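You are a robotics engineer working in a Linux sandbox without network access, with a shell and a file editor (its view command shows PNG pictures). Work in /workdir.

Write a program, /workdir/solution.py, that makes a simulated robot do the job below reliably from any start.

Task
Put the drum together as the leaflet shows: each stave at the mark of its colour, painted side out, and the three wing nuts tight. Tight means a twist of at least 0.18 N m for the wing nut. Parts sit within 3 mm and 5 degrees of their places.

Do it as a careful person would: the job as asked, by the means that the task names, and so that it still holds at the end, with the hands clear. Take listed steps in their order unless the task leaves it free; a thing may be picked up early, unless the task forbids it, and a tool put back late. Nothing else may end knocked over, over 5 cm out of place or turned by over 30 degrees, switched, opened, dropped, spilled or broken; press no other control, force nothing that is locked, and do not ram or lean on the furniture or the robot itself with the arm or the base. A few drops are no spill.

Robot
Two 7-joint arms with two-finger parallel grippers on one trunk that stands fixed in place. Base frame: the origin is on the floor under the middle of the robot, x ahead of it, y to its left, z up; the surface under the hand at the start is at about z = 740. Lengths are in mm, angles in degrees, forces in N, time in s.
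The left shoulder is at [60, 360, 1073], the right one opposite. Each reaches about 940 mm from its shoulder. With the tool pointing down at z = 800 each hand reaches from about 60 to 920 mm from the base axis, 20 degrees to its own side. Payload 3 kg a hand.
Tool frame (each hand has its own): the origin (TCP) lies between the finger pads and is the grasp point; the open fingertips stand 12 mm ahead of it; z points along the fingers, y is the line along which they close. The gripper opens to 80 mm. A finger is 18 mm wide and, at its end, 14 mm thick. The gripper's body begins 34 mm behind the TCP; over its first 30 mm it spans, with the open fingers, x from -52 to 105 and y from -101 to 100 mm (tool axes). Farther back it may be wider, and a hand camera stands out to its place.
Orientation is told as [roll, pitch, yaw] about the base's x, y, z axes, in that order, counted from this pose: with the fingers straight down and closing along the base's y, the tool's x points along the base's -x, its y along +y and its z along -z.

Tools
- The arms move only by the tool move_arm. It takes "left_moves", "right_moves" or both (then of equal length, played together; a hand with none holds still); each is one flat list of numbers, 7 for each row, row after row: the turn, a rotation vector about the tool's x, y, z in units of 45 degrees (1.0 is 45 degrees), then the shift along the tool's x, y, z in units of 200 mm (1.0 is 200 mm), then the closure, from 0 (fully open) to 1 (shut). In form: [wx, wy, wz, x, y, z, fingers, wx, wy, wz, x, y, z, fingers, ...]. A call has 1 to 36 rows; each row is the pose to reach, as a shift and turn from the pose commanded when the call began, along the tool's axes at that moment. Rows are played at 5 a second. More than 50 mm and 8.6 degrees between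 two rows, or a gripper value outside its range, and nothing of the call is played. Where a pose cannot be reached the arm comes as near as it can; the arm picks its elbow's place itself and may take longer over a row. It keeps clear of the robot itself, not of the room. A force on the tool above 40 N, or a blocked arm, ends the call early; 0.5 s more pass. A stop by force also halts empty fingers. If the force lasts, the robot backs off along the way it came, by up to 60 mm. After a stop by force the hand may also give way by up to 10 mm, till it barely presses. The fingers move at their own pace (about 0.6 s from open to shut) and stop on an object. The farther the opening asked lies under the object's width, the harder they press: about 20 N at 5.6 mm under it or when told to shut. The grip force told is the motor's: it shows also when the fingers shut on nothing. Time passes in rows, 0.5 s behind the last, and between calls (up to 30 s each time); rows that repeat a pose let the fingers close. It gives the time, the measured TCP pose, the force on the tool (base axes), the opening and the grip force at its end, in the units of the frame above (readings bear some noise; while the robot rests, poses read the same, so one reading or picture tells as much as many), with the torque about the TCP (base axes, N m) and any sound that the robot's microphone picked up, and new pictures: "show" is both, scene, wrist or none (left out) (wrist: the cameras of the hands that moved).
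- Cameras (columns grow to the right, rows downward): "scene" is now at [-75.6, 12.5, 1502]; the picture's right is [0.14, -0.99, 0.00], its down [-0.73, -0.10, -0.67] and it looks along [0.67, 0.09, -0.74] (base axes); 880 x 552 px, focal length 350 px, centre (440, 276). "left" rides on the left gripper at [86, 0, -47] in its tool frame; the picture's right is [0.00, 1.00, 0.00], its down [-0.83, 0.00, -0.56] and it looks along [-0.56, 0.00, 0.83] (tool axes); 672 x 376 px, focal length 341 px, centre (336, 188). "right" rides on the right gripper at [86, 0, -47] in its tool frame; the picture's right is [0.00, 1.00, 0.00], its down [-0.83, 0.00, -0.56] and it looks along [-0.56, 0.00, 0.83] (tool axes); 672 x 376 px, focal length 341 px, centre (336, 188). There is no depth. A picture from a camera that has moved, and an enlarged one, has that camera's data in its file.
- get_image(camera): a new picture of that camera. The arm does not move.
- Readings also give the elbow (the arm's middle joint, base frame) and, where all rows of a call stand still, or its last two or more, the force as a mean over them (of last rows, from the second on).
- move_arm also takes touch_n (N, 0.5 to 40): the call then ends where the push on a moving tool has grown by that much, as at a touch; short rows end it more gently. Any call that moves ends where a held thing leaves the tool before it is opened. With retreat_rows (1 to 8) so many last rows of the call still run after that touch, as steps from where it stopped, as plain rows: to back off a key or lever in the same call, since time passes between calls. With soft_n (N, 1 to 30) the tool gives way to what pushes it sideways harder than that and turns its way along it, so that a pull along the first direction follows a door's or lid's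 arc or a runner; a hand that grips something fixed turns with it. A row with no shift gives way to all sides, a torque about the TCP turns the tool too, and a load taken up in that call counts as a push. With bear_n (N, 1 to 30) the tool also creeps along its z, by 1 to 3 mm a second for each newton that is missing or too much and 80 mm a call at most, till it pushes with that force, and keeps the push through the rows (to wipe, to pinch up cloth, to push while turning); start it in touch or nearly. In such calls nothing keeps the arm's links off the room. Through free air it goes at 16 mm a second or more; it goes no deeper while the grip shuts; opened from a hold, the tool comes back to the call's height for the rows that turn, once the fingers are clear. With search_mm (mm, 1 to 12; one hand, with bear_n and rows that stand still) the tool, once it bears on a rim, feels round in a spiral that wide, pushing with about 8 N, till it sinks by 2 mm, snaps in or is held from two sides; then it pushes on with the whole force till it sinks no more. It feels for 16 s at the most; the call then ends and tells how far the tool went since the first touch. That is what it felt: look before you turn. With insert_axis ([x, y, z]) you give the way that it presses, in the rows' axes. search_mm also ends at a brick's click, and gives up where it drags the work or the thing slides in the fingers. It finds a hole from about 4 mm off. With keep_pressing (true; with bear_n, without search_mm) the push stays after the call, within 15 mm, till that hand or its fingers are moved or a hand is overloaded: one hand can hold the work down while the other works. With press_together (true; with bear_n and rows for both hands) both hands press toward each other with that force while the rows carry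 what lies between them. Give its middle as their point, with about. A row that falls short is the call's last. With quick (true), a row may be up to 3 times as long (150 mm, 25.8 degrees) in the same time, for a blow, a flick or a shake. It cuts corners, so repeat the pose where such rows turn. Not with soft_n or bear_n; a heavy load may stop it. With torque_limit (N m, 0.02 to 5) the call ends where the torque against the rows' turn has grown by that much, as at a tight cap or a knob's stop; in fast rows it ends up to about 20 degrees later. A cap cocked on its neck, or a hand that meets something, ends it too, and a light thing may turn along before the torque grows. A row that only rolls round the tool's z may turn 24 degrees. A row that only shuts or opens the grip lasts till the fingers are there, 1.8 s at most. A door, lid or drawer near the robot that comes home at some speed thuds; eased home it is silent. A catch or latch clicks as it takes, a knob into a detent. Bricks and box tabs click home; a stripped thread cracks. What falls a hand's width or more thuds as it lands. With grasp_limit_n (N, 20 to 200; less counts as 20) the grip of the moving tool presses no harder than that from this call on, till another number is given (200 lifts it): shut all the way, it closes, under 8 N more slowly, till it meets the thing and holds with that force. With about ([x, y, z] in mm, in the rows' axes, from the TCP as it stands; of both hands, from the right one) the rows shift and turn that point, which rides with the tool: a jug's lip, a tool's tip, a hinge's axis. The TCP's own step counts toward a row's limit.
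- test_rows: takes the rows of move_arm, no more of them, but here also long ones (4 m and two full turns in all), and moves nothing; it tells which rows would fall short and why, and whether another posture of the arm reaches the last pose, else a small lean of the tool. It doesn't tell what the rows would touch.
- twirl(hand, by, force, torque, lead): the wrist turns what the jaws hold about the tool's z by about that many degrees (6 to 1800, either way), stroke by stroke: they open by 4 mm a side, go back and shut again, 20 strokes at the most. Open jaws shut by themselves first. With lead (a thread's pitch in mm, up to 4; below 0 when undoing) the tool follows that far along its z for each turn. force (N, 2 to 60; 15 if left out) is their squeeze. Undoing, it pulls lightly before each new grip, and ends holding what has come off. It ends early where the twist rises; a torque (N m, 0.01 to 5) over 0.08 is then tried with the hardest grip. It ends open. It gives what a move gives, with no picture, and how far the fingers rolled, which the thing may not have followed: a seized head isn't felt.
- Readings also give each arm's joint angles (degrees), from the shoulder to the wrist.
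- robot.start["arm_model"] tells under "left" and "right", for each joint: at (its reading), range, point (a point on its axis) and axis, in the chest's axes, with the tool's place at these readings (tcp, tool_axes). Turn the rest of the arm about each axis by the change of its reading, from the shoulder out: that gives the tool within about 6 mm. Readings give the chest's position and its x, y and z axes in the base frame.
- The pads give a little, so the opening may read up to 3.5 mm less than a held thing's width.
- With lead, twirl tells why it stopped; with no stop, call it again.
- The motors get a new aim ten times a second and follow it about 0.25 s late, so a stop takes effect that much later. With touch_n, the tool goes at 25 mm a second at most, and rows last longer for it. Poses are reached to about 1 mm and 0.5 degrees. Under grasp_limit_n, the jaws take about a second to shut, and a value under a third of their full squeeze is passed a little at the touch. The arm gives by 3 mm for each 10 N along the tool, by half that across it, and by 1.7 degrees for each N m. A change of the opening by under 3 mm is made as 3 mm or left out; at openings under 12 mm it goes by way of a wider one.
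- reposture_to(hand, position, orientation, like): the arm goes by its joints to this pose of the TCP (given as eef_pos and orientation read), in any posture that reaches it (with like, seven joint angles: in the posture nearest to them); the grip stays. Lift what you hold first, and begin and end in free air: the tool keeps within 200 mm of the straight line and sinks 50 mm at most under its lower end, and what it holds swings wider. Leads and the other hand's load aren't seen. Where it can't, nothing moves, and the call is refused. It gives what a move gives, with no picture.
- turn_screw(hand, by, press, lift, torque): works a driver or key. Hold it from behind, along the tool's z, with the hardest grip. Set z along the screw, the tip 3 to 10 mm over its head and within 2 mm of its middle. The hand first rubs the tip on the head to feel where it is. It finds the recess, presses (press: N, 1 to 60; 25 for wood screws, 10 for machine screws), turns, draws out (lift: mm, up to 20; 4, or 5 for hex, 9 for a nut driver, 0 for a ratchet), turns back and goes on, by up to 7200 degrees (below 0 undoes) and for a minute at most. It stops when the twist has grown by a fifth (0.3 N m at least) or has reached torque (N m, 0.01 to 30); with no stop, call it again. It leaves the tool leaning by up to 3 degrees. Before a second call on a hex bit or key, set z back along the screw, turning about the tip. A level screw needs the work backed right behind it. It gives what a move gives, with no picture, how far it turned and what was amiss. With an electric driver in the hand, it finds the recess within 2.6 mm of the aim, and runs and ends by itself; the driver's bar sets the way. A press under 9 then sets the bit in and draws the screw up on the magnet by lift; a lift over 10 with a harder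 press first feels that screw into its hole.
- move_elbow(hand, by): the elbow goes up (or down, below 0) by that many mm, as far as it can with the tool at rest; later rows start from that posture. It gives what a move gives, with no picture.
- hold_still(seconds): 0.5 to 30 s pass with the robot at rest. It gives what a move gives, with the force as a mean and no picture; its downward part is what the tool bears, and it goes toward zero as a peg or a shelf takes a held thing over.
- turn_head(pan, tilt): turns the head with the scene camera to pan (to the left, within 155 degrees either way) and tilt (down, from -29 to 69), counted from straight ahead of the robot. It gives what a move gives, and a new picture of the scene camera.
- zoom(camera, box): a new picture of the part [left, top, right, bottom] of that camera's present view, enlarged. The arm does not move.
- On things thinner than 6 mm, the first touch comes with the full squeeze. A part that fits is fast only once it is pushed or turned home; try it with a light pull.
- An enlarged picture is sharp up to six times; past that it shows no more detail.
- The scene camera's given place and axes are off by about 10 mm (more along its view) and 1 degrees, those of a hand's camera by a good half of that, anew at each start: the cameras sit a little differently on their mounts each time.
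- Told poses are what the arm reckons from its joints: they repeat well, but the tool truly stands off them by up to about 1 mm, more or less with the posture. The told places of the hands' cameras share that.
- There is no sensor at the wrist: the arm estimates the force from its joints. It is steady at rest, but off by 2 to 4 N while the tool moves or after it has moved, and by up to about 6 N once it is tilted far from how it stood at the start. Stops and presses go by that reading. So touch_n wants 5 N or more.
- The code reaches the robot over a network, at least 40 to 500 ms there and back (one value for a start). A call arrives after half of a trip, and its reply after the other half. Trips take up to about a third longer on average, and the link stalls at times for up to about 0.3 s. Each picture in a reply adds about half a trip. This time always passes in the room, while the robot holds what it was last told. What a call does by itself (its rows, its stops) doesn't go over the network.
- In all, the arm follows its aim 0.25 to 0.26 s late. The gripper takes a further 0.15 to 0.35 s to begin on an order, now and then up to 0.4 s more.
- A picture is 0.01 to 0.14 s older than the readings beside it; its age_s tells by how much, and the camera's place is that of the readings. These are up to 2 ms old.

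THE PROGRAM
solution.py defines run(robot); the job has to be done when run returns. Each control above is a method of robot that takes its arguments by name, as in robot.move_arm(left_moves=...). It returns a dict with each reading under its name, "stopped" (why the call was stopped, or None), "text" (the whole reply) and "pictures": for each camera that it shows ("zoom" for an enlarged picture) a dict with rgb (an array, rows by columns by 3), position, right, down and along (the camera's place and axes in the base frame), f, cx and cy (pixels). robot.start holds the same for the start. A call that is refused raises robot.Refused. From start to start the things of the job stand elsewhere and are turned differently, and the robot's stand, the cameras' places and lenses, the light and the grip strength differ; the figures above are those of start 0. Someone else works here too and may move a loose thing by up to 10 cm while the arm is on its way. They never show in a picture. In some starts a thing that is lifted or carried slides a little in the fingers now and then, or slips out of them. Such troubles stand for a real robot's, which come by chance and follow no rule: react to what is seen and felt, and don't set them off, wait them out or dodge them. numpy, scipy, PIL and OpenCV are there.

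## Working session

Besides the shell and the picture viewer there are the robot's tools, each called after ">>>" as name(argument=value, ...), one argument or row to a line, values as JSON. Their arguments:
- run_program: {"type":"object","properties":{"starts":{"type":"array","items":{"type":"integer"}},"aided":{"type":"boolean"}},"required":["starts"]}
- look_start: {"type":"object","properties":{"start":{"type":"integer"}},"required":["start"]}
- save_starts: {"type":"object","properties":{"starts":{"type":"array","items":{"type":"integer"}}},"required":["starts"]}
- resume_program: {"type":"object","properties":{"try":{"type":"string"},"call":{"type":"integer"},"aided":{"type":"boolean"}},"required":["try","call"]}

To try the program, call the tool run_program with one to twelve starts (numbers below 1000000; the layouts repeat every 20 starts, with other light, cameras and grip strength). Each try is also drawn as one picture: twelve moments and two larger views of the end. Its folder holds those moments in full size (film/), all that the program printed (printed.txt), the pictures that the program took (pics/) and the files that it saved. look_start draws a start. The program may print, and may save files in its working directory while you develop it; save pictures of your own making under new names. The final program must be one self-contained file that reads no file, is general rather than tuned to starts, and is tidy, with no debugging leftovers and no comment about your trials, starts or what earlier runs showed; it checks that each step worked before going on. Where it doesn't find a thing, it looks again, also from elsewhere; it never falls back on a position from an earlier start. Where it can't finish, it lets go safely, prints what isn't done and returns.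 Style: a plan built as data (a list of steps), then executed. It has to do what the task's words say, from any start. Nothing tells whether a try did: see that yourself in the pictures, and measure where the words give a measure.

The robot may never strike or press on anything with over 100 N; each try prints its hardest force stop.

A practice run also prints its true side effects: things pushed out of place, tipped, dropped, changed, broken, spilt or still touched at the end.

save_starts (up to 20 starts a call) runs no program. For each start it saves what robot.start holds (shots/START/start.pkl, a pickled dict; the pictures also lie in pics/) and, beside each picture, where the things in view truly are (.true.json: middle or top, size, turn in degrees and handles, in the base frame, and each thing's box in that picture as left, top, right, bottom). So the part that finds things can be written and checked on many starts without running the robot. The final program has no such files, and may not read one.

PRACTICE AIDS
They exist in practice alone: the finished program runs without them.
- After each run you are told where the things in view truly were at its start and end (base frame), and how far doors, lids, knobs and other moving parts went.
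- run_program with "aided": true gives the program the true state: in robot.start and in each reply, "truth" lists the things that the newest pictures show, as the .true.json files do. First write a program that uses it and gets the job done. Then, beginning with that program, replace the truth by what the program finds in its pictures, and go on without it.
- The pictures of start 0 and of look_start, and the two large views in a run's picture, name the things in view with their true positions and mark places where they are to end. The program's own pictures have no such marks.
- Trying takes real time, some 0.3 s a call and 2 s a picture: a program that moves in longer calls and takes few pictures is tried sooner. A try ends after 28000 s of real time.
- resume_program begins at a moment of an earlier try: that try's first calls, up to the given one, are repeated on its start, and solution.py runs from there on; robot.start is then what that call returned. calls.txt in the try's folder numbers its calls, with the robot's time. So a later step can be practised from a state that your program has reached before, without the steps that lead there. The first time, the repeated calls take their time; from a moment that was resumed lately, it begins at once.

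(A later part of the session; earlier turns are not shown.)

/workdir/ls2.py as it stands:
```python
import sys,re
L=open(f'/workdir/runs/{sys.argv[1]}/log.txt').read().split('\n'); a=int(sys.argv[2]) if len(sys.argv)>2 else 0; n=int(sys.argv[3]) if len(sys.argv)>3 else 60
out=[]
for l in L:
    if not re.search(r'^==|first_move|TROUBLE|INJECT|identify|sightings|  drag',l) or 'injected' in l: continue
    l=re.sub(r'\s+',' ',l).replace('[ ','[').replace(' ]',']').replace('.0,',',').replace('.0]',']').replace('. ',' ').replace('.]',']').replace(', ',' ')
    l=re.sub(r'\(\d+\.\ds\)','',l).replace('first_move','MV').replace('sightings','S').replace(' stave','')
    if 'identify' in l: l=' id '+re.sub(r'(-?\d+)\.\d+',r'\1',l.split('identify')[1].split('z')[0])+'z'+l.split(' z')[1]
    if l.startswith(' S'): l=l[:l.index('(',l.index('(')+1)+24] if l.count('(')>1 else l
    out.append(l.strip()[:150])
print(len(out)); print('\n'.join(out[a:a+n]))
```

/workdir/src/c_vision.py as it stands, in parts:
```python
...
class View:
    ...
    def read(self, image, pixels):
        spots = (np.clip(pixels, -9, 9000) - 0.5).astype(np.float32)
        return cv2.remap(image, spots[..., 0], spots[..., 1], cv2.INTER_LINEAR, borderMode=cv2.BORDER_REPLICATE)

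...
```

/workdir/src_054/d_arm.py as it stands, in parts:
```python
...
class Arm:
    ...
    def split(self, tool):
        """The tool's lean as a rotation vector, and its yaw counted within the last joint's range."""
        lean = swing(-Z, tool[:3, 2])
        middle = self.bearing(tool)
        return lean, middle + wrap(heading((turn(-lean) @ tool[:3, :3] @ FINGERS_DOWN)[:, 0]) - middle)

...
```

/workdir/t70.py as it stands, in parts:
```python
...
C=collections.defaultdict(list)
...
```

```bash
cd /workdir && cat > t71.py <<'E'
exec(open('t70.py').read().split('for k,v')[0])
print(C['side','axial'],C['side','other'],C['side+roll','tips'])
E
python t71.py; sed -n 150,313p src/d_arm.py
```

```text
[('ok', 10.6, '052_start145')] [('ok', 34.5, '058_start151')] [('SLIP', 37.8, '052_start145'), ('ok', 37.6, '052_start145'), ('SLIP', 37.2, '058_start148'), ('ok', 37.6, '058_start148'), ('ok', 37.7, '058_start149'), ('SLIP', 37.7, '058_start149'), ('ok', 37.7, '058_start149'), ('ok', 37.7, '058_start150'), ('ok', 37.7, '058_start150'), ('ok', 37.8, '058_start151'), ('ok', 38.1, '058_start151'), ('SLIP', 37.8, '058_start151'), ('ok', 38.0, '058_start152'), ('inj', 37.7, '058_start152'), ('ok', 37.7, '058_start152')]


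class Rig:
    """The robot: its readings, its moves and its pictures."""

    def __init__(self, robot):
        self.robot, self.reading = robot, robot.start
        self.arms = {hand: Arm(hand, robot.start) for hand in HANDS}
        self.mounts = {camera: Mount() for camera in HANDS + ("scene",)}
        self.closure = dict.fromkeys(HANDS, 0.0)
        self.held, self.grip = dict.fromkeys(HANDS), dict.fromkeys(HANDS, 0.0)
        self.wide = robot.start["pictures"]["scene"]

    def tool(self, hand):
        axes = Rotation.from_euler("xyz", self.reading[hand + "_orientation"], degrees=True).as_matrix()
        return pose(self.reading[hand + "_eef_pos"], axes @ FINGERS_DOWN)

    def opening(self, hand):
        return float(self.reading[hand + "_gripper_width"])

    def force(self, hand):
        return np.array(self.reading[hand + "_contact_force"], float)

    def moment(self, hand):
        return np.array(self.reading[hand + "_moment"], float)

    def joints(self, hand):
        return np.array(self.reading[hand + "_joint angles"], float)

    def where(self, body):
        return self.tool(body.hand) @ body.pose if body.hand else body.pose

    def ask(self, control, **arguments):
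        try:
            reply = getattr(self.robot, control)(**arguments)
        except self.robot.Refused as refusal:
            raise Trouble(f"{control} was refused: {refusal}") from None
        if "left_eef_pos" in reply:
            self.reading = reply
        return reply

    def play(self, hand, path, opening=None, **options):
        """Plays the poses as rows. Tells whether all of them were reached."""
        if opening is not None:
            self.closure[hand] = float(np.clip(1 - opening / 80, 0, 1))
        aim = self.tool(hand)
        while path:
            count = 1
            while count < min(36, len(path)) and norm(turn_of(inv(aim) @ path[count])) < 160:
                count += 1
            steps = [inv(aim) @ frame for frame in path[:count]]
            rows = [float(v) for s in steps for v in (*turn_of(s) / 45, *at(s) / 200, self.closure[hand])]
            reply = self.ask("move_arm", **{hand + "_moves": rows}, **options)
            self.feel_grip(hand, reply["stopped"] or "")
            if reply["stopped"] or "out of reach" in reply["text"]:
                return False
            aim, path = path[count - 1], path[count:]
        return True

    def roll(self, hand, by, each, **options):
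        """Turns the tool about its z, following a thread where it turns forward. Returns the turn and whether it was stopped."""
        start = self.tool(hand)
        angles = np.linspace(0, by, int(np.ceil(abs(by) / each)) + 1)[1:37]
        rows = [float(v) for a in angles for v in (0, 0, a / 45, 0, 0, PITCH * max(a, 0) / 360 / 200, self.closure[hand])]
        stopped = self.ask("move_arm", **{hand + "_moves": rows}, **options)["stopped"]
        self.feel_grip(hand, stopped or "")
        return by / 2 + wrap(heading((inv(start) @ self.tool(hand))[:, 0]) - by / 2), bool(stopped)

    def feel_grip(self, hand, stopped):
        part = self.held[hand]
        if part and ("left the tool" in stopped or self.opening(hand) < 0.6 * self.grip[hand]):
            self.release(hand).known = False
            raise Dropped(f"the {part.name} slipped from the fingers")

    def take(self, hand, part):
        part.pose, part.hand = inv(self.tool(hand)) @ self.where(part), hand
        self.held[hand], self.grip[hand] = part, self.opening(hand)

    def release(self, hand):
        part = self.held[hand]
        part.pose, part.hand, self.held[hand] = self.where(part), None, None
        return part

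    def path(self, hand, stops, step=35.0, turn_step=8.0):
        out = [self.tool(hand)]
        for stop in stops:
            out += self.arms[hand].between(out[-1], stop, step, turn_step)
        return out[1:]

    def move(self, hand, *stops, step=35.0, opening=None, **options):
        """Goes through the poses by straight lines, and has to arrive."""
        path = self.path(hand, stops, step)
        if not self.play(hand, path + path[-1:], opening, **options):
            raise Trouble(f"the {hand} arm fell short: {self.reading['stopped'] or 'out of reach'}")

    def feel_way(self, hand, goal, step=2.0, touch=7.0):
        """Goes slowly toward the pose till something is touched. Returns the way that is left."""
        self.play(hand, self.path(hand, [goal], step, 3), touch_n=touch)
        return norm(at(goal) - at(self.tool(hand)))

    def set_fingers(self, hand, opening):
        self.play(hand, [self.tool(hand)] * 2, opening)
        return self.opening(hand)

    def settle(self, hand, goal, points, within=0.3, back=Z):
        """Comes up to the pose, again if need be, till the points (in the tool's frame) stand right across the way."""
        for _ in range(4):
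            self.move(hand, pose(7 * back) @ goal, goal, step=7)
            miss = apply(self.tool(hand), points) - apply(goal, points)
            if np.linalg.norm(np.cross(miss, back), axis=-1).max() < within:
                break

    def view(self, picture, camera):
        fingers = [Body("fingers", fingers_shape(self.opening(hand)), np.eye(4), hand) for hand in HANDS]
        others = [hand for hand in HANDS if hand != camera]
        arms = [Body("hand", HAND, np.eye(4), hand) for hand in others]
        arms += [Body("arm", self.arms[hand].outline(self.joints(hand)), np.eye(4)) for hand in others]
        return View(picture, self.mounts[camera], {hand: self.tool(hand) for hand in HANDS}, fingers, arms)

    def look(self, hand):
        return self.view(self.ask("get_image", camera=hand)["pictures"][hand], hand)

    def look_wide(self):
        self.wide = self.ask("get_image", camera="scene")["pictures"]["scene"]
        return self.view(self.wide, "scene")

    def swivel(self, hand):
        """How far the elbow has wandered round from its usual place."""
        return abs(self.joints(hand)[2])

    def unwind(self, hand):
        """Lifts the hand as far as it goes, and brings the arm by its joints to its usual posture, high up."""
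        arm, start = self.arms[hand], self.tool(hand)
        self.play(hand, self.path(hand, [raised(start, max(1100 - start[2, 3], 0))], 20))
        way = (at(start) - arm.points[0]) * [1, 1, 0]
        goal = pose(arm.points[0] * [1, 1, 0] + unit(way) * np.clip(norm(way), 420, 600) + 1130 * Z, downward(heading(way)))
        self.ask("reposture_to", hand=hand, position=at(goal).tolist(), orientation=[0.0, 0.0, heading(way)],
                 like=arm.posture(goal).tolist())

    def turn_head(self, pan, tilt):
        self.ask("turn_head", pan=float(pan), tilt=float(tilt))

    def enlarged(self, corner, size, camera="scene"):
        bounds = [float(v) for v in (*corner, *(corner + size))]
        return self.ask("zoom", camera=camera, box=bounds)["pictures"]["zoom"]

    def look_at(self, points, camera="scene"):
        """An enlarged picture that shows the points."""
        whole = self.look(camera) if camera in HANDS else View(self.wide, self.mounts[camera])
        pixels = whole.project(points)
        size = whole.size * np.clip(((np.ptp(pixels, axis=0) + 12) / whole.size).max(), 1 / 6, 1)
        corner = np.clip((pixels.min(0) + pixels.max(0) - size) / 2, 0, whole.size - size)
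        return self.view(self.enlarged(corner, size, camera), camera)

    def look_over(self, points, factor=4):
        """The same, put together from several pictures that are each enlarged by the factor."""
        whole = View(self.wide, self.mounts["scene"])
        pixels, size = np.clip(whole.project(points), 0, whole.size), whole.size // factor
        counts = np.ceil(np.ptp(pixels, axis=0) / size).astype(int)
        corner = np.clip(np.round((pixels.min(0) + pixels.max(0) - counts * size) / 2), 0, whole.size - counts * size)
        tiles = [[self.enlarged(corner + size * [i, j], size) for i in range(counts[0])] for j in range(counts[1])]
        return self.view(dict(tiles[0][0], rgb=np.vstack([np.hstack([t["rgb"] for t in row]) for row in tiles])), "scene")
```

```bash
cd /workdir && grep -n "first_move nut" runs/052_start145/log.txt | cut -c1-220; n=$(grep -n "first_move nut" runs/052_start145/log.txt | sed -n 1,8p | cut -d: -f1 | tr '\n' ' '); echo $n; python ls2.py 052_start145 0 200 | tail -25
```

```text
641:  first_move nut [ 676. -309.  748.   59.   74.  -60.] 2.18 right grasp [  -7.   -0.   17.  102.    0. -148.] ('stage', [464.0, -221.0, 743.0, 16.0, 20.0, -76.0])  (3.2s)
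656:  first_move nut [ 465. -225.  740.    0.    0.  -77.] 1.21 right grasp [  -0.    0.   19.    0.    0. -180.] seat  (0.3s)
682:  first_move nut [ 638. -383.  748. -114.   26.  112.] 2.3 right grasp [  -6.   -0.   15.  118.    0. -136.] ('stage', [468.0, -220.0, 745.0, 21.0, 30.0, -69.0])  (3.0s)
697:  first_move nut [ 470. -225.  740.   -0.   -0.  -72.] 0.6 left grasp [ 0. -0. 19.  0. -0.  0.] seat  (0.3s)
703:  first_move nut [ 468. -218.  740.   -0.   -0.  -71.] 0.6 left grasp [ 0.  0. 19. -0.  0. -0.] seat  (0.4s)
729:  first_move nut [ 917. -285.  747.  -82.   59.   81.] 5.46 right grasp [ -8.   2.  10. -84. -37.  38.] ('stage', [461.0, -228.0, 748.0, -14.0, 89.0, 13.0])  (3.7s)
747:  first_move nut [ 462. -227.  752.  -18.  115.   10.] 4.95 right grasp [ -10.   -0.   13.  124.    1. -130.] ('stage', [469.0, -220.0, 745.0, 21.0, 29.0, -72.0])  (1.0s)
769:  first_move nut [ 483. -228.  749.  -27.   86.   -4.] 2.48 left grasp [  -5.   -2.   15.  106.   19. -124.] ('stage', [465.0, -226.0, 745.0, -10.0, 32.0, -5.0])  (0.9s)
797:  first_move nut [ 484. -225.  749.  -35.   83.    6.] 2.96 left grasp [  -4.   -1.   18.  117.   20. -117.] ('stage', [466.0, -227.0, 745.0, -13.0, 31.0, 8.0])  (0.9s)
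813:  first_move nut [ 470. -225.  740.   -0.   -0.    8.] 0.52 left grasp [   0.    0.   19.   -0.    0. -180.] seat  (0.6s)
816:  first_move nut [ 462. -228.  740.    0.    0.    7.] 0.51 left grasp [ -0.   0.  19.  -0.   0. 180.] seat  (0.5s)
641 656 682 697 703 729 747 769
MV nut [676 -309 748 59 74 -60] 2.18 right grasp [-7 -0 17 102 0 -148] ('stage' [464 -221 743 16 20 -76])
MV nut [465 -225 740 0 0 -77] 1.21 right grasp [-0 0 19 0 0 -180] seat
== step 16 nut call 609 t 1400.5
MV nut [638 -383 748 -114 26 112] 2.3 right grasp [-6 -0 15 118 0 -136] ('stage' [468 -220 745 21 30 -69])
MV nut [470 -225 740 -0 -0 -72] 0.6 left grasp [0 -0 19 0 -0 0] seat
MV nut [468 -218 740 -0 -0 -71] 0.6 left grasp [0 0 19 -0 0 -0] seat
== step 17 nut call 653 t 1497.5
MV nut [917 -285 747 -82 59 81] 5.46 right grasp [-8 2 10 -84 -37 38] ('stage' [461 -228 748 -14 89 13])
MV nut [462 -227 752 -18 115 10] 4.95 right grasp [-10 -0 13 124 1 -130] ('stage' [469 -220 745 21 29 -72])
!! TROUBLE move_arm was refused: row 5 steps farther than a row can; nothing moved
== survey call 671 t 1545.1
S nut 3 area [631 7] [(0.58 [491 -226 749])]
id  nut [482 -228 748 -27 85 -4] z [0.97 0.26 -0] y [-0.24 0.91 -0.35]
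== step 17 nut call 685 t 1574.3
MV nut [483 -228 749 -27 86 -4] 2.48 left grasp [-5 -2 15 106 19 -124] ('stage' [465 -226 745 -10 32 -5])
!! TROUBLE the nut slipped from the fingers
== survey call 693 t 1595.9
S nut 3 area [631 7] [(0.54 [492 -221 749])]
id  nut [484 -225 748 -35 82 6] z [0.89 0.46 0] y [-0.43 0.84 -0.33]
== step 17 nut call 708 t 1628.6
MV nut [484 -225 749 -35 83 6] 2.96 left grasp [-4 -1 18 117 20 -117] ('stage' [466 -227 745 -13 31 8])
MV nut [470 -225 740 -0 -0 8] 0.52 left grasp [0 0 19 -0 0 -180] seat
MV nut [462 -228 740 0 0 7] 0.51 left grasp [-0 0 19 -0 0 180] seat
== step 18 running down of the nuts call 747 t 1705.8
== step 19 tightening of the nuts call 922 t 2057.0
```

```bash
cd /workdir && cat > t72.py <<'E'
import re,sys
for d in '052_start145','058_start148','058_start149','058_start151':
    L=open(f'runs/{d}/log.txt').read().split('\n')
    for i,l in enumerate(L):
        if 'nut slipped' in l and not any('INJECT' in x for x in L[i-4:i]):
            print('--',d)
            for x in L[i-5:i+1]: print(re.sub(r'\s+',' ',x)[:230])
E
python t72.py; sed -n 95,150p src/d_arm.py
```

```text
-- 052_start145
 # 689 l 2 t 1588.4 [499.9, -222.6, 780.0] [0.0, -9.0, -163.0] F [0.0, -0.4, 1.6] M [0.17, 0.06, 0.1] w 54.0 0.1 
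 # 690 l 7 {'touch_n': 7.0} t 1590.6 [496.6, -224.6, 754.0] [0.0, -9.0, -163.5] F [0.1, -0.9, 1.8] M [0.22, -0.02, 0.1] w 54.0 0.0 
 # 691 l 4 {'touch_n': 5} t 1592.3 [496.7, -224.8, 753.9] [0.0, -8.9, -163.0] F [0.4, -1.0, 1.7] M [0.3, 0.07, 0.03] w 54.0 0.1 ["stopped in row 4 (left hand): the force on the tool changed by as much as was asked; the commanded p
 # 692 l 2 t 1594.4 [496.3, -224.9, 753.9] [0.0, -8.9, -163.0] F [0.3, -1.1, 1.1] M [0.25, -0.07, -0.1] w 37.8 33.0 
 # 693 l 5 {'touch_n': 14} t 1595.9 [496.4, -224.3, 774.8] [0.0, -8.8, -163.0] F [0.4, 0.3, -0.1] M [-0.05, 0.22, -0.03] w 27.7 0.1 ['stopped in row 5 (left hand): the held thing left the tool; the commanded pose is now the measur
!! TROUBLE the nut slipped from the fingers
-- 058_start148
 # 627 r 5 {'touch_n': 14} t 1252.3 [554.4, -225.6, 777.4] [-0.1, -9.0, 123.3] F [-0.6, 0.4, -1.7] M [0.12, 0.05, 0.03] w 37.2 40.7 
 # 628 r 12 t 1255.5 [459.5, -219.5, 785.2] [-1.5, 46.9, 124.7] F [-1.1, -1.5, 0.5] M [0.39, 0.19, 0.02] w 37.2 41.0 
 track_held 0.85 [0.76] moved [-0.68 -0.07 -0.58 0.81 0.82 -0.49] (0.2s)
 # 630 r 5 {'touch_n': 7.0} t 1257.8 [459.4, -219.7, 766.6] [-0.8, 46.7, 124.2] F [-0.9, -1.5, 2.3] M [0.47, 0.27, 0.05] w 37.2 40.8 
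 # 631 r 10 {'touch_n': 5} t 1260.6 [459.9, -219.7, 757.1] [-1.0, 46.5, 123.6] F [-0.8, -2.6, 0.7] M [0.44, 0.21, 0.05] w 15.0 41.4 
!! TROUBLE the nut slipped from the fingers
-- 058_start149
 # 588 l 7 {'touch_n': 7.0} t 1158.5 [414.8, 351.9, 753.6] [-0.3, -9.2, -119.7] F [1.2, -0.5, 1.9] M [-0.06, -0.18, -0.09] w 54.1 0.0 
 # 589 l 5 {'touch_n': 5} t 1159.9 [415.0, 351.4, 753.6] [-0.1, -9.1, -119.6] F [1.7, -0.8, 0.5] M [-0.1, -0.09, -0.08] w 54.1 0.0 ["stopped in row 4 (left hand): the force on the tool changed by as much as was asked; the commande
 # 590 l 2 t 1161.3 [415.0, 351.4, 753.4] [-0.1, -9.1, -119.6] F [1.9, -0.9, 0.4] M [-0.1, -0.09, -0.08] w 37.7 29.2 
 # 591 l 5 {'touch_n': 14} t 1163.0 [414.5, 351.1, 777.0] [-0.1, -9.1, -119.6] F [0.7, 0.1, 1.4] M [-0.09, -0.08, -0.05] w 38.4 0.0 
 # 592 l 8 t 1163.6 [414.4, 351.0, 782.3] [-0.1, -9.1, -119.6] F [0.3, -0.1, 0.8] M [-0.17, -0.18, 0.03] w 0.0 22.3 ['stopped in row 1 (left hand): the held thing left the tool; the commanded pose is now the measured one']
!! TROUBLE the nut slipped from the fingers
-- 058_start151
 # 620 r 2 t 1173.8 [516.5, -178.6, 780.0] [0.1, -9.0, 117.6] F [1.2, -0.9, -0.4] M [0.3, 0.19, 0.02] w 54.3 0.0 
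 # 621 r 7 {'touch_n': 7.0} t 1175.8 [515.9, -174.1, 755.2] [0.1, -9.0, 117.2] F [0.2, -0.1, 1.4] M [0.04, 0.24, 0.08] w 54.3 0.0 
 # 622 r 5 {'touch_n': 5} t 1177.5 [516.0, -174.4, 753.4] [0.1, -9.0, 117.2] F [1.2, -1.0, 1.0] M [0.12, 0.38, 0.14] w 54.3 0.1 ["stopped in row 5 (right hand): the force on the tool changed by as much as was asked; the commanded 
 # 623 r 2 t 1179.4 [515.5, -174.4, 753.7] [0.0, -9.0, 117.2] F [1.0, -1.0, 1.3] M [0.15, 0.26, 0.08] w 37.8 22.1 
 # 624 r 5 {'touch_n': 14} t 1180.5 [516.6, -174.6, 762.4] [-0.5, -8.8, 117.2] F [-0.3, -1.8, 5.1] M [0.28, 0.15, 0.03] w 24.3 21.8 ['stopped in row 2 (right hand): the held thing left the tool; the commanded pose is now the measu
!! TROUBLE the nut slipped from the fingers
        for frame in self.between(self.tool, tool, 120, 30):
            joints[2] *= 0.5
            joints = self.solve(frame, joints, 14)
            if joints is None:
                break
        return joints

    def bearing(self, tool):
        return heading(at(backed(tool, 207)) - self.points[0]) - 45 * self.side

    def split(self, tool):
        """The tool's lean as a rotation vector, and its yaw counted within the last joint's range."""
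        lean = swing(-Z, tool[:3, 2])
        middle = self.bearing(tool)
        return lean, middle + wrap(heading((turn(-lean) @ tool[:3, :3] @ FINGERS_DOWN)[:, 0]) - middle)

    def wrist(self, tool):
        """How far the last joint is from the middle of its range, about; turning a nut on makes it less."""
        return self.split(tool)[1] - self.bearing(tool)

    @staticmethod
    def overbent(joints):
        """Whether the wrist is bent past straight, from where it may come back the wrong way round."""
        return joints[5] * np.cos(np.radians(joints[4])) < 1

    def stretch(self, tool):
        """How far the wrist is from the shoulder."""
        way = at(backed(tool, 207)) - self.points[0]
        along = way @ tool[:3, 2]
        return float(np.hypot(along, norm(way - along * tool[:3, 2]) - 88))

    def between(self, start, end, step, turn_step):
        """Poses from just after start up to end."""
        (lean0, yaw0), (lean1, yaw1) = self.split(start), self.split(end)
        if norm(turn_of(inv(start) @ end)) < 30:
            yaw1 = yaw0 + wrap(yaw1 - yaw0)
        turned = np.hypot(norm(lean1 - lean0), yaw1 - yaw0) * (1 + max(norm(lean0), norm(lean1)) / 240)
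        n = int(np.ceil(max(norm(at(end) - at(start)) / step, turned / turn_step, 0.01)))
        return [pose(at(start) + t * (at(end) - at(start)), turn(lean0 + t * (lean1 - lean0)) @ downward(yaw0 + t * (yaw1 - yaw0)))
                for t in np.arange(1, n + 1) / n]

    def spheres(self, joints):
        links = self.links(joints)
        return np.array([apply(links[k], p) for k, p, _ in self.balls]), np.array([r for _, _, r in self.balls])

    def outline(self, joints):
        """The arm as a shape that hides things."""
        centres, radii = self.spheres(joints)
        ways = unit([w for w in itertools.product((-1, 0, 1), repeat=3) if any(w)])
        return Shape(solids=[np.column_stack([ways, -ways @ c - r]) for c, r in zip(centres, radii)],
                     cloud=centres[:, None] + 1.2 * radii[:, None, None] * ways)

    def gap(self, joints, tree, floor):
        centres, radii = self.spheres(joints)
        return float((np.minimum(tree.query(centres)[0], centres[:, 2] - floor) - radii).min())
```

```bash
cd /workdir && diff src_052/d_arm.py src/d_arm.py; sed -n 729,768p runs/052_start145/log.txt | sed 's/  */ /g' | cut -c1-200
```

```text
131c131,132
<         n = int(np.ceil(max(norm(at(end) - at(start)) / step, np.hypot(norm(lean1 - lean0), yaw1 - yaw0) / turn_step, 0.01)))
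---
>         turned = np.hypot(norm(lean1 - lean0), yaw1 - yaw0) * (1 + max(norm(lean0), norm(lean1)) / 240)
>         n = int(np.ceil(max(norm(at(end) - at(start)) / step, turned / turn_step, 0.01)))
 first_move nut [ 917. -285. 747. -82. 59. 81.] 5.46 right grasp [ -8. 2. 10. -84. -37. 38.] ('stage', [461.0, -228.0, 748.0, -14.0, 89.0, 13.0]) (3.7s)
 # 654 l 23 t 1507.8 [424.6, 483.0, 1097.6] [-0.2, -0.3, -47.1] F [0.4, -0.1, 1.0] M [0.03, -0.15, -0.01] w 54.2 0.0 
 # 655 l 8 t 1510.2 [377.0, 599.7, 1096.6] [0.0, -0.5, 0.3] F [-0.3, -0.5, 0.8] M [0.01, -0.03, 0.06] w 54.2 0.1 
 # 656 r 22 t 1515.7 [778.3, -352.3, 1140.5] [-16.8, 18.0, 152.2] F [-1.8, -2.0, -1.9] M [0.26, -0.26, 0.15] w 42.1 0.1 
 # 657 r 16 t 1519.7 [888.7, -285.2, 784.5] [0.4, 43.1, -162.7] F [-0.3, -3.8, -3.1] M [0.77, -0.49, 0.13] w 42.1 0.0 
 spot nut 0.84 at [ 917.04 -286.8 747.55] moved [ 0.01 -1.66 0.26] [-0.02 -0.1 0.02] (0.1s)
 # 659 r 2 t 1521.5 [895.4, -283.5, 775.1] [-0.2, 43.2, -163.1] F [0.2, -2.3, -1.4] M [0.63, -0.29, 0.15] w 42.1 0.0 
 # 660 r 7 {'touch_n': 7.0} t 1523.6 [912.4, -277.1, 755.7] [0.4, 43.0, -162.6] F [-0.4, 0.6, -1.7] M [0.23, -0.24, -0.04] w 42.1 0.1 
 # 661 r 4 {'touch_n': 5} t 1525.6 [912.6, -277.4, 755.0] [-0.2, 43.1, -163.6] F [-0.6, 0.4, -1.1] M [0.28, -0.26, -0.09] w 41.9 0.1 ["stopped in row 4 (right hand): the force on the tool changed by a
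 # 662 r 2 t 1527.2 [913.2, -278.0, 758.9] [-0.2, 43.3, -163.6] F [-0.2, -0.1, 3.6] M [0.34, -0.19, -0.07] w 10.6 33.4 
 # 663 r 5 {'touch_n': 14} t 1529.0 [912.8, -278.0, 778.7] [-0.2, 43.1, -163.6] F [-0.4, -1.3, -0.7] M [0.33, -0.16, -0.01] w 10.6 32.9 
 # 664 r 25 t 1535.0 [470.9, -225.0, 786.0] [0.1, 43.3, 106.6] F [-2.2, -1.3, 0.0] M [0.0, -0.02, 0.45] w 10.6 33.0 
 track_held 0.07 [0.07] moved [ -7.57 -0.04 -2.48 0.32 -14.13 -0.42] (0.1s)
 # 666 r 5 {'touch_n': 7.0} t 1537.5 [472.3, -229.7, 772.4] [-0.5, 57.1, 106.0] F [-2.4, -3.0, -0.4] M [-0.03, -0.04, 0.57] w 10.6 32.9 
 # 667 r 11 {'touch_n': 5} t 1540.5 [471.8, -229.0, 762.1] [-0.5, 57.1, 105.4] F [-1.6, -1.5, 1.9] M [0.2, -0.03, 0.53] w 10.6 33.1 
 # 668 r 2 t 1541.7 [471.8, -228.9, 762.2] [-0.5, 57.1, 105.4] F [-1.6, -1.5, 2.0] M [0.21, -0.04, 0.5] w 10.6 32.3 
 # 669 r 2 t 1543.3 [471.9, -228.9, 762.7] [-0.2, 57.6, 105.7] F [-0.6, -1.7, 1.1] M [0.12, 0.02, 0.32] w 41.8 0.0 
 # 670 r 5 t 1545.1 [462.7, -197.8, 783.3] [-0.2, 57.6, 105.7] F [-1.4, -3.7, -0.7] M [0.34, -0.01, 0.34] w 41.8 0.1 
 first_move nut [ 462. -227. 752. -18. 115. 10.] 4.95 right grasp [ -10. -0. 13. 124. 1. -130.] ('stage', [469.0, -220.0, 745.0, 21.0, 29.0, -72.0]) (1.0s)
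# 671 move_arm REFUSED row 5 steps farther than a row can; nothing moved
!! TROUBLE move_arm was refused: row 5 steps farther than a row can; nothing moved
== survey call 671 t 1545.1
 # 672 r 26 t 1552.7 [378.6, -601.5, 1098.0] [0.2, -0.5, 0.0] F [-0.8, -3.2, -1.3] M [0.48, -0.01, -0.13] w 53.6 0.0 
 # 673 r 1 t 1553.7 [378.7, -601.4, 1100.4] [0.2, -0.5, 0.0] F [-1.0, -2.4, -1.6] M [0.42, 0.02, -0.18] w 53.6 0.0 
 # 675 r 6 t 1560.3 [380.5, -599.8, 1100.1] [-0.1, -0.1, 0.4] F [-0.8, -0.6, 0.0] M [0.08, 0.03, 0.0] w 53.6 0.0 
 track_base [630.9 7.02 739.85 -0. 0. 0.41] sup [0.7] scene off [ 0. 0. 0. -0. -0. -0.] (0.2s)
 track_rack [763.46 282.51 739.63 0.12 0.1 93.33] [763.46 282.51 739.63 0.12 0.1 93.33] (0.5s)
 # 682 l 20 t 1568.9 [641.7, 94.5, 988.9] [0.0, 0.1, -96.7] F [0.6, -0.3, -0.1] M [-0.04, 0.22, 0.03] w 79.9 0.1 
 # 684 l 20 t 1574.3 [556.8, -41.5, 989.6] [-0.1, 0.1, 33.4] F [-0.1, 0.4, 0.7] M [-0.09, 0.15, 0.07] w 79.9 0.0 
 spot nut 0.63 at [581.96 92.29 935.15] moved [ 1.17 -0.12 -0. ] [-0.64 0.18 -0.13] (0.1s)
 spot nut 0.42 at [730.88 7.8 935.13] moved [ 0.98 0.08 -0.02] [-0.61 0.17 0.11] (0.1s)
 spot nut 0.42 at [730.48 7.78 935.36] moved [0.58 0.06 0.21] [-0.6 0.19 0.08] (0.3s)
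 spot nut 0.13 at [ 465.73 -222.85 752.18] moved [ 3.48 4.52 -0.2 ] [ 1.31 -1.28 -21.65] (0.1s)
 spot nut 0.12 at [ 465.02 -234.4 752.73] moved [ 2.77 -7.03 0.34] [ 0.81 2.54 -9.49] (0.3s)
 review ['nut'] (0.9s)
 sightings nut 3 area [631. 7.] [(0.58, [491.0, -226.0, 749.0])] (1.6s)
 identify nut [ 482.67 -228.23 748.87 -27.37 85.78 -4.32] z [ 0.97 0.26 -0. ] y [-0.24 0.91 -0.35] (0.0s)
 find_missing [('nut', [483.0, -228.0, 749.0, -27.0, 86.0, -4.0])] (1.7s)
 survey +++++++++++++++++--- [] (3.7s)
== step 17 nut call 685 t 1574.3
```

```bash
cd /workdir && cat src/f_bench.py
```

```text
# ---------------------------------------------------------------- what is on the table

SHOWS = {"base": 0.3, "stave": 0.35, "ring": 0.45, "head": 0.4, "hoop": 0.45, "buffer": 0.55, "nut": 0.34}
UNSURE = {"stave": 0.3, "ring": 0.05, "head": 0.05, "hoop": 0.05, "buffer": 0.08, "nut": 0.08}
MEMBRANE, HANDY = 162.7, np.array([520, 0])


class Bench:
    """Knows where things are, and keeps that up to date."""

    def __init__(self, rig):
        self.rig = rig
        self.forget()

    def forget(self):
        self.floor, self.base = TABLE, Body("base", BASE, shift(z=TABLE))
        self.parts = [Body(kind, shape, shift(z=TABLE)) for kind, shape, count in (
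            ("ring", RING, 1), ("hoop", HOOP, 1), ("head", HEAD, 1), ("buffer", BUFFER, 3), ("nut", NUT, 3))
            for _ in range(count)]
        for part in self.parts:
            part.known = False
        self.furniture, self.marks, self.rack, self.bare, self.ghosts = [], [], None, None, []
        self.crowd, self.at_drum = (None, None, None), self.rig.mounts["scene"]
        for mount in self.rig.mounts.values():
            mount.pose = np.eye(4)

    @property
    def bodies(self):
        return [self.base] + self.furniture + [p for p in self.parts if p.known]

    def obstacles(self, leave_out=None):
        """The surface points of all that lies or stands about, and a search tree over them."""
        bodies = [b for b in self.bodies if b is not leave_out and not b.hand]
        key = [b.pose.tobytes() for b in bodies]
        if key != self.crowd[0]:
            cloud = np.concatenate([apply(b.pose, b.shape.cloud) for b in bodies])
            cloud = cloud[np.unique(np.round(cloud / 3), axis=0, return_index=True)[1]]
            self.crowd = (key, cloud, cKDTree(cloud))
        return self.crowd[1:]

    def overview(self):
        corners = grid(AREA[:, 0], AREA[:, 1] * [0.9, 0.9], [TABLE])
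        return self.rig.look_over(np.concatenate([corners, corners[2:] + 120 * Z]))

    def calibrate(self, hand, views):
        """Works out how the hand's camera sits, from its views of the base and of its own fingers."""
        mount, seen = self.rig.mounts[hand], []
        for view in views:
            probe = Body("base", BASE, self.base.pose)
            if find_base(view, probe) > SHOWS["base"]:
                thirds = round(heading((inv(self.base.pose) @ probe.pose)[:, 0]) / 120)
                seen.append((view, inv(view.pose) @ probe.pose @ spin(Z, -120 * thirds)))
        if len(seen) < 3:
            raise Trouble(f"the {hand} camera does not see the base")
        points = np.concatenate([polar(70, [0, 90, 180, 270], BASE_HEIGHT), polar(ROD_RADIUS, [0, 120, 240], 100)])
        start = seen[0][0].told @ seen[0][1]

        def unpack(x):
            return pose(x[:3], turn(x[3:6])), pose(at(start) + x[6:9], turn((heading(start[:, 0]) + x[9]) * Z))

        def misses(x):
            sits, base = unpack(x)
            gaps = [apply(view.told @ sits @ local, points) - apply(base, points) for view, local in seen]
            return np.r_[np.ravel(gaps), x[:3] / 12, x[3:6], (base[2, 3] - self.floor) * 0.5]

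        mount.pose, self.base.pose = unpack(least_squares(misses, np.zeros(10), loss="soft_l1").x)
        pivot = inv(views[0].told) @ views[0].tools[hand]
        fit(views, [], {mount: (pivot, [1.5, 1.5, 1.5, 0.02, 0.02, 0.1])}, reaches=(2, 1, 0.5))
        sharpen([view for view, _ in seen], self.base, [2, 2, 2, 0.02, 0.02, 1], [])
        self.floor = self.base.pose[2, 3]

    def take_stock(self, wide, view, seen_base):
        """With the base measured by the hands, sets the scene camera right and finds all else. Returns the doubtful sightings."""
        mount, turns = view.mount, round(heading((inv(self.base.pose) @ seen_base)[:, 0]) / 120)
        mount.pose = inv(view.told) @ self.base.pose @ spin(Z, 120 * turns) @ inv(seen_base) @ view.pose
        fit([view], [self.base], {mount: (mount.pose, [10, 10, 20, 1, 1, 1])})
        if norm(at(mount.pose)) > 70 or norm(turn_of(mount.pose)) > 5:
            raise Trouble("the cameras disagree about the base")
        self.marks = [paint_of(view.colour(apply(self.base.pose, polar(75, 20 + 40 * k + span(12, 2), BASE_HEIGHT)), [self.base]))
                      for k in range(9)]
        self.find_rack(view)
        for seen in self.marks, [p.colour for p in self.parts]:
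            if any(seen.count(colour) != 3 for colour in COLOURS):
                raise Trouble("the colours of the marks and staves are not clear")
        self.find_leaflets(wide)
        doubtful = self.find_missing([view])
        flat = [p for p in self.parts if p.known and p.kind != "stave"]
        free = {p: (pose(middle_of(p)), [3, 3, 0.1, 0.1, 0.1, 3]) for p in flat}
        fit([view], [self.base] + flat, {**free, mount: (mount.pose, [3, 3, 3, 0.3, 0.3, 0.3])}, self.bodies)
        self.map_table(view)
        return doubtful

    def find_rack(self, view):
        probe = Body("rack", FULL_RACK, np.eye(4))
        places = lattice(AREA, 7.0)
        for yaws in 90 + span(30, 6), 270 + span(150, 6):
            found = hunt([view], probe, spread_out(shift(z=self.floor), places, yaws), 7, span(4, 1), FLAT, [self.base])
            if found and found[0][0] > 0.55:
                break
        if not found or found[0][0] < 0.4:
            raise Trouble("the rack of staves is not in sight")
        self.rack = Body("rack", RACK, found[0][1])
        self.furniture.append(self.rack)
        staves = [Body("stave", STAVE, slot) for slot in self.rack_slots()]
        self.parts += staves
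        for stave in staves:
            stave.colour = stave_paint([view], stave, self.bodies)

    def find_leaflets(self, view):
        probe = Body("leaflet", LEAFLET, np.eye(4))
        frames = spread_out(shift(z=self.floor), grid(np.arange(600, 1100, 9.0), np.arange(-500, 900, 9.0)), span(24, 3))
        for quality, frame in hunt([view], probe, frames, 9, span(3, 1), [10, 10, 1, 0.3, 0.3, 5], self.bodies, 10):
            if quality > 0.42 and all(norm(at(frame) - at(b.pose)) > 380 for b in self.furniture if b.kind == "leaflet"):
                self.furniture.append(Body("leaflet", LEAFLET, frame))

    def missing(self, kind=None):
        return [p for p in self.parts if not p.known and kind in (None, p.kind)]

    def credible(self, part, quality, frame):
        """Whether a sighting counts. It has to be clearer where a hand has looked in vain."""
        doubt = 0.05 * sum(norm(middle_of(part, frame) - ghost) < 15 for ghost in self.ghosts)
        return quality - doubt > SHOWS[part.kind] and not self.taken(part, frame)

    def sightings(self, views, part, floor, area):
        """Where the views may show such a part. A large one is sought among the edges that nothing known accounts for."""
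        known = self.bodies if part.kind not in SMALL and len(views) > 1 else []
        for view in views:
            view.discount(known, known)
        found = FINDERS[part.kind](views, part, floor, self.bodies, np.clip(area, *AREA))
        if found and known and part.kind in WALLED:
            for view in views:
                view.discount(known, known + [Body(part.kind, part.shape, found[0][1])])
            found[0] = either_way_up(views, part, found[0][1], known)
        for view in views:
            view.discount([], [])
        return found

    def find_missing(self, views, area=AREA):
        """Looks for the parts whose place is not known. Returns what may be one but does not show clearly, the likeliest first."""
        doubtful = []
        for kind in FINDERS:
            for floor, region in self.levels(kind, area):
                for part in self.missing(kind)[:1]:
                    for quality, frame in self.sightings(views, part, floor, region):
                        if self.missing(kind) and self.credible(part, quality - UNSURE[kind], frame):
                            self.identify(views, kind, frame)
                        else:
                            doubtful.append((quality, Body(kind, part.shape, frame)))
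        return sorted(doubtful, key=lambda d: SHOWS[d[1].kind] - d[0])

    def confirm(self, views, probe):
        """Settles by these views whether there is a missing part about where the probe is."""
        middle = middle_of(probe)
        floor = self.level_under(probe) if probe.kind in SMALL else self.floor
        reach = np.ptp(probe.shape.cloud, axis=0).max() / 2 + 25
        for quality, frame in self.sightings(views, probe, floor, middle[:2] + [[-reach], [reach]]):
            if self.credible(probe, quality, frame) and norm(middle_of(probe, frame) - middle) < reach:
                self.identify(views, probe.kind, frame)
                return
        self.ghosts.append(middle)

    def places_to_look(self):
        """The base, and while parts are missing, where they were last and then all over the table."""
        spots = [at(self.base.pose)[:2]]
        yield spots[0]
        for part in self.parts:
            if not part.known and norm(middle_of(part)[:2]) > 200 and all(norm(middle_of(part)[:2] - s) > 90 for s in spots):
                spots.append(middle_of(part)[:2])
                yield spots[-1]
        for spot in sorted(grid([480, 740], [-280, 20, 320]), key=lambda s: norm(s - spots[-1])):
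            if self.missing():
                yield spot

    def levels(self, kind, area):
        """The heights on which such a part may lie, each with its area."""
        yield self.floor, area
        if kind in SMALL and any(p.placed for p in self.parts):
            yield self.floor + MEMBRANE, at(self.base.pose)[:2] + [[-75], [75]]
            yield self.floor + RACK_HEIGHT, at(self.rack.pose)[:2] + [[-120], [120]]

    def identify(self, views, kind, frame):
        """Settles which of the missing parts it is that has been found."""
        paint = stave_paint(views, Body(kind, STAVE, frame), self.bodies) if kind == "stave" else None
        part = max(self.missing(kind), key=lambda p: (p.colour == paint, -displacement(p, frame)))
        part.pose, part.known = frame, True

    def review(self, views, parts):
        """Checks that these parts are where they were last, as far as the views show those places. The first is the sharpest."""
        for part in parts:
            if part.known and sum(len(view.showing(part, self.bodies)) for view in views) > 60:
                quality, frame = self.spot(views[:1], part)
                if quality < SHOWS[part.kind] + 0.1:
                    quality, frame = max((quality, frame), self.spot(views, part), key=lambda f: f[0])
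                part.known = self.credible(part, quality + 0.08 * part.placed, frame)
                stays = (part.placed and part.kind == "buffer") or displacement(part, frame) < 3.5
                if part.placed and part.kind == "nut":
                    part.pose = pose(at(part.pose), level(frame)[:3, :3])
                    part.known = part.known or any(has_colour(view, part, part.pose) for view in views)
                elif part.known and not stays:
                    part.pose = frame

    def review_drum(self, views):
        """Checks the uppermost parts on the base, unless something large may lie on them. Tells whether one has left its seat."""
        if any(p.kind in WALLED and not p.placed and (not p.known or self.on_base(p)) for p in self.parts):
            return False
        seats = {p: Body(p.kind, p.shape, p.pose) for p in self.parts if p.placed and not p.covered}
        self.review(views, [p for p in seats if p.kind != "stave"])
        for stave in (p for p in seats if p.kind == "stave"):
            outer, top = paints_seen(views, stave, [b for b in self.bodies if b is not stave])[:2]
            stave.known = not outer + top or stave.colour in outer + top or support(views, stave, self.bodies) > SHOWS["stave"]
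        return any(not p.known or norm(middle_of(p) - middle_of(seat)) > 2 for p, seat in seats.items())

    def map_table(self, view):
        """Notes how far each spot of the table is from its edge and from things that are not the job's."""
        points, image, seen = chart(view, self.floor, 5.0)
        tints = tint(cv2.GaussianBlur(image, (0, 0), 0.8))
        wood = abs(tints - np.median(tints[paint_map(image) == 3], 0)).max(-1) < 0.17
        covered = view.hidden(points.reshape(-1, 3), self.bodies).reshape(wood.shape)
        free = ndimage.binary_closing(seen & (wood | ndimage.binary_dilation(covered, iterations=2)))
        self.bare = points.reshape(-1, 3), 5 * ndimage.distance_transform_edt(free).ravel()

    def margin(self, point):
        return self.bare[1][np.linalg.norm(self.bare[0][:, :2] - point[:2], axis=1).argmin()]

    def free_spots(self, room, part, count=6):
        """Spots of the bare table with that much room around, the handiest first."""
        points, margin = self.bare
        apart = cKDTree(self.obstacles(part)[0][:, :2]).query(points[:, :2])[0]
        merit = np.minimum(apart, 170) + np.minimum(margin, room + 40) - 0.12 * np.linalg.norm(points[:, :2] - HANDY, axis=1)
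        merit[(margin < room) | (apart < room)] = -np.inf
        spots = []
        while len(spots) < count and np.isfinite(merit.max()):
            spots.append(points[merit.argmax()])
            merit[np.linalg.norm(points - spots[-1], axis=1) < 70] = -np.inf
        return spots

    def drum_outline(self):
        return apply(self.base.pose, np.concatenate([polar(115, span(180, 30), z) for z in (0, ROD_HEIGHT + 10)]))

    def follow_base(self, before):
        for part in self.parts:
            if part.placed:
                part.pose = self.base.pose @ inv(before) @ part.pose

    def blocked(self, scene):
        return len(scene.showing(self.base, self.bodies)) < 200

    def track_base(self, scene, close=None):
        """Finds the base again in a picture of the scene camera, unless an arm is in its way, and more exactly in one from a hand."""
        before, spread = self.base.pose, [2, 2, 0.05, 0.01, 0.01, 1]
        first = close if close and self.blocked(scene) else scene
        self.base.pose = level(raised(before, self.floor - before[2, 3]))
        if sharpen([first], self.base, spread, self.bodies, (1.5, 0.8)) < 0.45:
            self.base.pose = before
            for reach, step in (12, 2), (130, 4):
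                offsets = grid(span(reach, step), span(reach, step), 0, 0, 0, span(4 + reach / 5, step))
                found = self.hunt_drum(first, at(before), offsets, step, 4)
                if found and found[0][0] > SHOWS["base"]:
                    self.base.pose = found[0][1]
                    break
            else:
                raise Trouble("the base is not where it was")
        self.follow_base(before)
        if close:
            before = self.base.pose
            sharpen([close], self.base, [0.7, 0.7, 0.3, 0.05, 0.05, 0.2], self.bodies, (1.5, 1, 0.6))
            self.follow_base(before)
        if close and first is scene:
            scene.mount = self.at_drum = Mount(scene.mount.pose)
            pivot = inv(scene.told) @ pose(middle_of(self.base))
            fit([scene], [self.base], {scene.mount: (pivot, [1, 1, 0.5, 0.05, 0.05, 0.2])}, self.bodies, (1.5, 0.8))

    def rack_slots(self):
        return self.rack.pose @ RACK_SLOTS

    def in_rack(self, part):
        return part.kind == "stave" and part.pose[2, 2] > 0.99 and \
            np.linalg.norm(at(self.rack_slots()) - at(part.pose), axis=1).min() < 9

    def on_base(self, part):
        return np.linalg.norm((apply(part.pose, part.shape.cloud) - at(self.base.pose))[:, :2], axis=1).min() < 75

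    def track_rack(self, view):
        """Follows the rack, with the staves in it, where it has been moved."""
        before = self.rack.pose
        staves = [b for b in self.bodies if self.in_rack(b)]
        others = [b for b in self.bodies if b is not self.rack and b not in staves]
        probe = Body("rack", sum((STAVE.moved(inv(before) @ s.pose) for s in staves), RACK), before)
        frames = varied(before, before, grid(span(120, 4), span(120, 4), 0, 0, 0, span(32, 4)))
        for quality, frame in hunt([view], probe, frames, 4, span(3, 1), FLAT, others, 4, True)[:1]:
            if quality > support([view], probe, others) + 0.1:
                for body in staves + [self.rack]:
                    body.pose = frame @ inv(before) @ body.pose

    def hunt_drum(self, view, pivot, offsets, step, count):
        """Looks for the base with all that is on it, shifted by the offsets and turned about the pivot."""
        back = inv(self.base.pose)
        shapes = [p.shape.unseen() if p.kind == "nut" else p.shape for p in self.parts if p.placed]
        frames = [back @ p.pose for p in self.parts if p.placed]
        drum = Body("drum", sum(map(Shape.moved, shapes, frames), BASE), self.base.pose)
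        return hunt([view], drum, varied(drum.pose, pose(pivot), offsets), step, span(2, 0.7),
                    [2, 2, 0.05, 0.01, 0.01, 1], [b for b in self.bodies if b.hand], count, True)

    def track_drag(self, hand, nut, turned):
        """Follows the drum after the hand has turned that nut by so much. Returns how far the drum has turned along."""
        before, axes = self.base.pose, nut.pose[:3, :3]
        offsets = grid(span(3, 1.5), span(3, 1.5), 0, 0, 0, np.arange(-turned - 4, 4, 0.8))
        scene = self.rig.look_at(self.drum_outline())
        scene.mount = self.at_drum
        found = self.hunt_drum(self.rig.look(hand) if self.blocked(scene) else scene, at(nut.pose), offsets, 1.5, 2)
        if not found or found[0][0] < SHOWS["base"]:
            raise Trouble("the drum is not where it was")
        self.base.pose = found[0][1]
        self.follow_base(before)
        nut.pose = pose(at(nut.pose), axes)
        return -heading((inv(before) @ self.base.pose)[:, 0])

    def refine_held(self, views, part):
        fit(views, [part], {part: (np.eye(4), [0.7, 0.5, 0.3, 1.5, 1.5, 1.5])}, self.bodies, (2, 1, 0.6))

    def track_held(self, views, part):
        """Measures how the part sits in the fingers. A slide along them shows only in the edges that run across."""
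        pivot, before, others = np.eye(4), part.pose, [b for b in self.bodies if b is not part]
        ends = Body(part.kind, part.shape.only(abs(part.shape.edges[:, 1] @ before[2, :3]) < 0.7), before, part.hand)

        def rated(benefit=0.0):
            ends.pose = part.pose
            return min(support(views, part, others), support(views, ends, others) + 0.2) + benefit, part.pose

        for view in views:
            view.discount([b for b in others if b is self.base or b.placed], self.bodies)
        frames = varied(before, pivot, grid(span(8, 1), 0, np.arange(-2, 15), 0, span(14, 0.7), 0))
        values = sum(scores(view, body, frames, 0.8, view.showing(body, others)) for view in views for body in (part, ends))
        self.refine_held(views, part)
        found = [rated(0.09)]
        for part.pose in peaks(frames, values, 3, 3, part.shape.cloud[[0, -1]]):
            fit(views, [part], {part: (pivot, [1.5, 0.5, 1.5, 1.5, 1.5, 1.5])}, others, (2, 1, 0.6))
            found.append(rated())
        quality, part.pose = max(found, key=lambda f: f[0])
        return quality

    def spot(self, views, part, reach=7.2):
        """Finds a part again that lies or stands about where it did. Returns how well it shows, and its pose."""
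        turns = [0] if part.kind in ROUND else span(48 if part.kind == "nut" else 6, 3)
        tilt = 2 if part.kind in ("stave", "nut") else 0.5
        offsets = grid(span(reach, 1.2), span(reach, 1.2), 0, 0, 0, turns)
        frames = varied(part.pose, pose(middle_of(part)), offsets)
        spread = [2, 2, 0.4, tilt, tilt, min(max(turns), 3)]
        found = hunt(views, part, frames, 1.2, np.unique(np.clip(turns, -2, 2)), spread, self.bodies, 3, part.kind != "nut")
        quality, frame = (found + [(0, part.pose)])[0]
        if part.kind in WALLED:
            still = Body(part.kind, part.shape, part.pose, part.hand)
            there = sharpen(views, still, spread, [b for b in self.bodies if b is not part], (1.5, 0.8))
            quality, frame = (there, still.pose) if there > quality - 0.06 else (quality, frame)
        if part.kind == "stave" and not part.placed:
            outer, top = paints_seen(views, Body("stave", STAVE, frame), [b for b in self.bodies if b is not part])[:2]
            if outer + top and part.colour not in outer + top:
                return 0, part.pose
        return quality, frame

    def relocate(self, view, part):
        """Finds a loose part in a hand's picture, where it was or nearby."""
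        middle = middle_of(part)
        found = [self.spot([view], part)]
        if part.kind in RESTS and found[0][0] < 0.68:
            nearby = FINDERS[part.kind]([view], part, self.level_under(part), self.bodies, middle[:2] + [[-130], [130]])
            found += [f for f in nearby if f[0] > found[0][0] + 0.08 and not self.taken(part, f[1])]
        quality, frame = max(found, key=lambda f: f[0])
        if quality < SHOWS[part.kind]:
            part.known = False
            self.ghosts.append(middle)
            raise Trouble(f"the {part.name} is not where it was")
        part.pose = level(frame) if angle(frame[:3, 2], Z) < 3 and part.kind != "stave" else frame

    def level_under(self, part):
        lowest = apply(part.pose, part.shape.cloud)[:, 2].min()
        return self.floor if lowest < self.floor + 3 else lowest

    def taken(self, part, frame):
        """Whether another part of that kind is known to be there."""
        reach, back = np.maximum(0.45 * np.ptp(part.shape.cloud, axis=0), 9), inv(pose(middle_of(part, frame), frame[:3, :3]))
        return any((abs(apply(back, middle_of(p))) < reach).all() for p in self.bodies if p is not part and p.kind == part.kind)

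    def seated(self, views, part):
        """Whether the part shows in its seat."""
        quality, frame = self.spot(views, part, 4.8)
        off = inv(part.pose) @ frame
        good = quality > 0.8 * SHOWS[part.kind] and norm(at(off)) < 3.5 and angle(off[:3, 2], Z) < 6
        if good and part.kind == "nut":
            part.pose = pose(at(part.pose), level(frame)[:3, :3])
        return good
```

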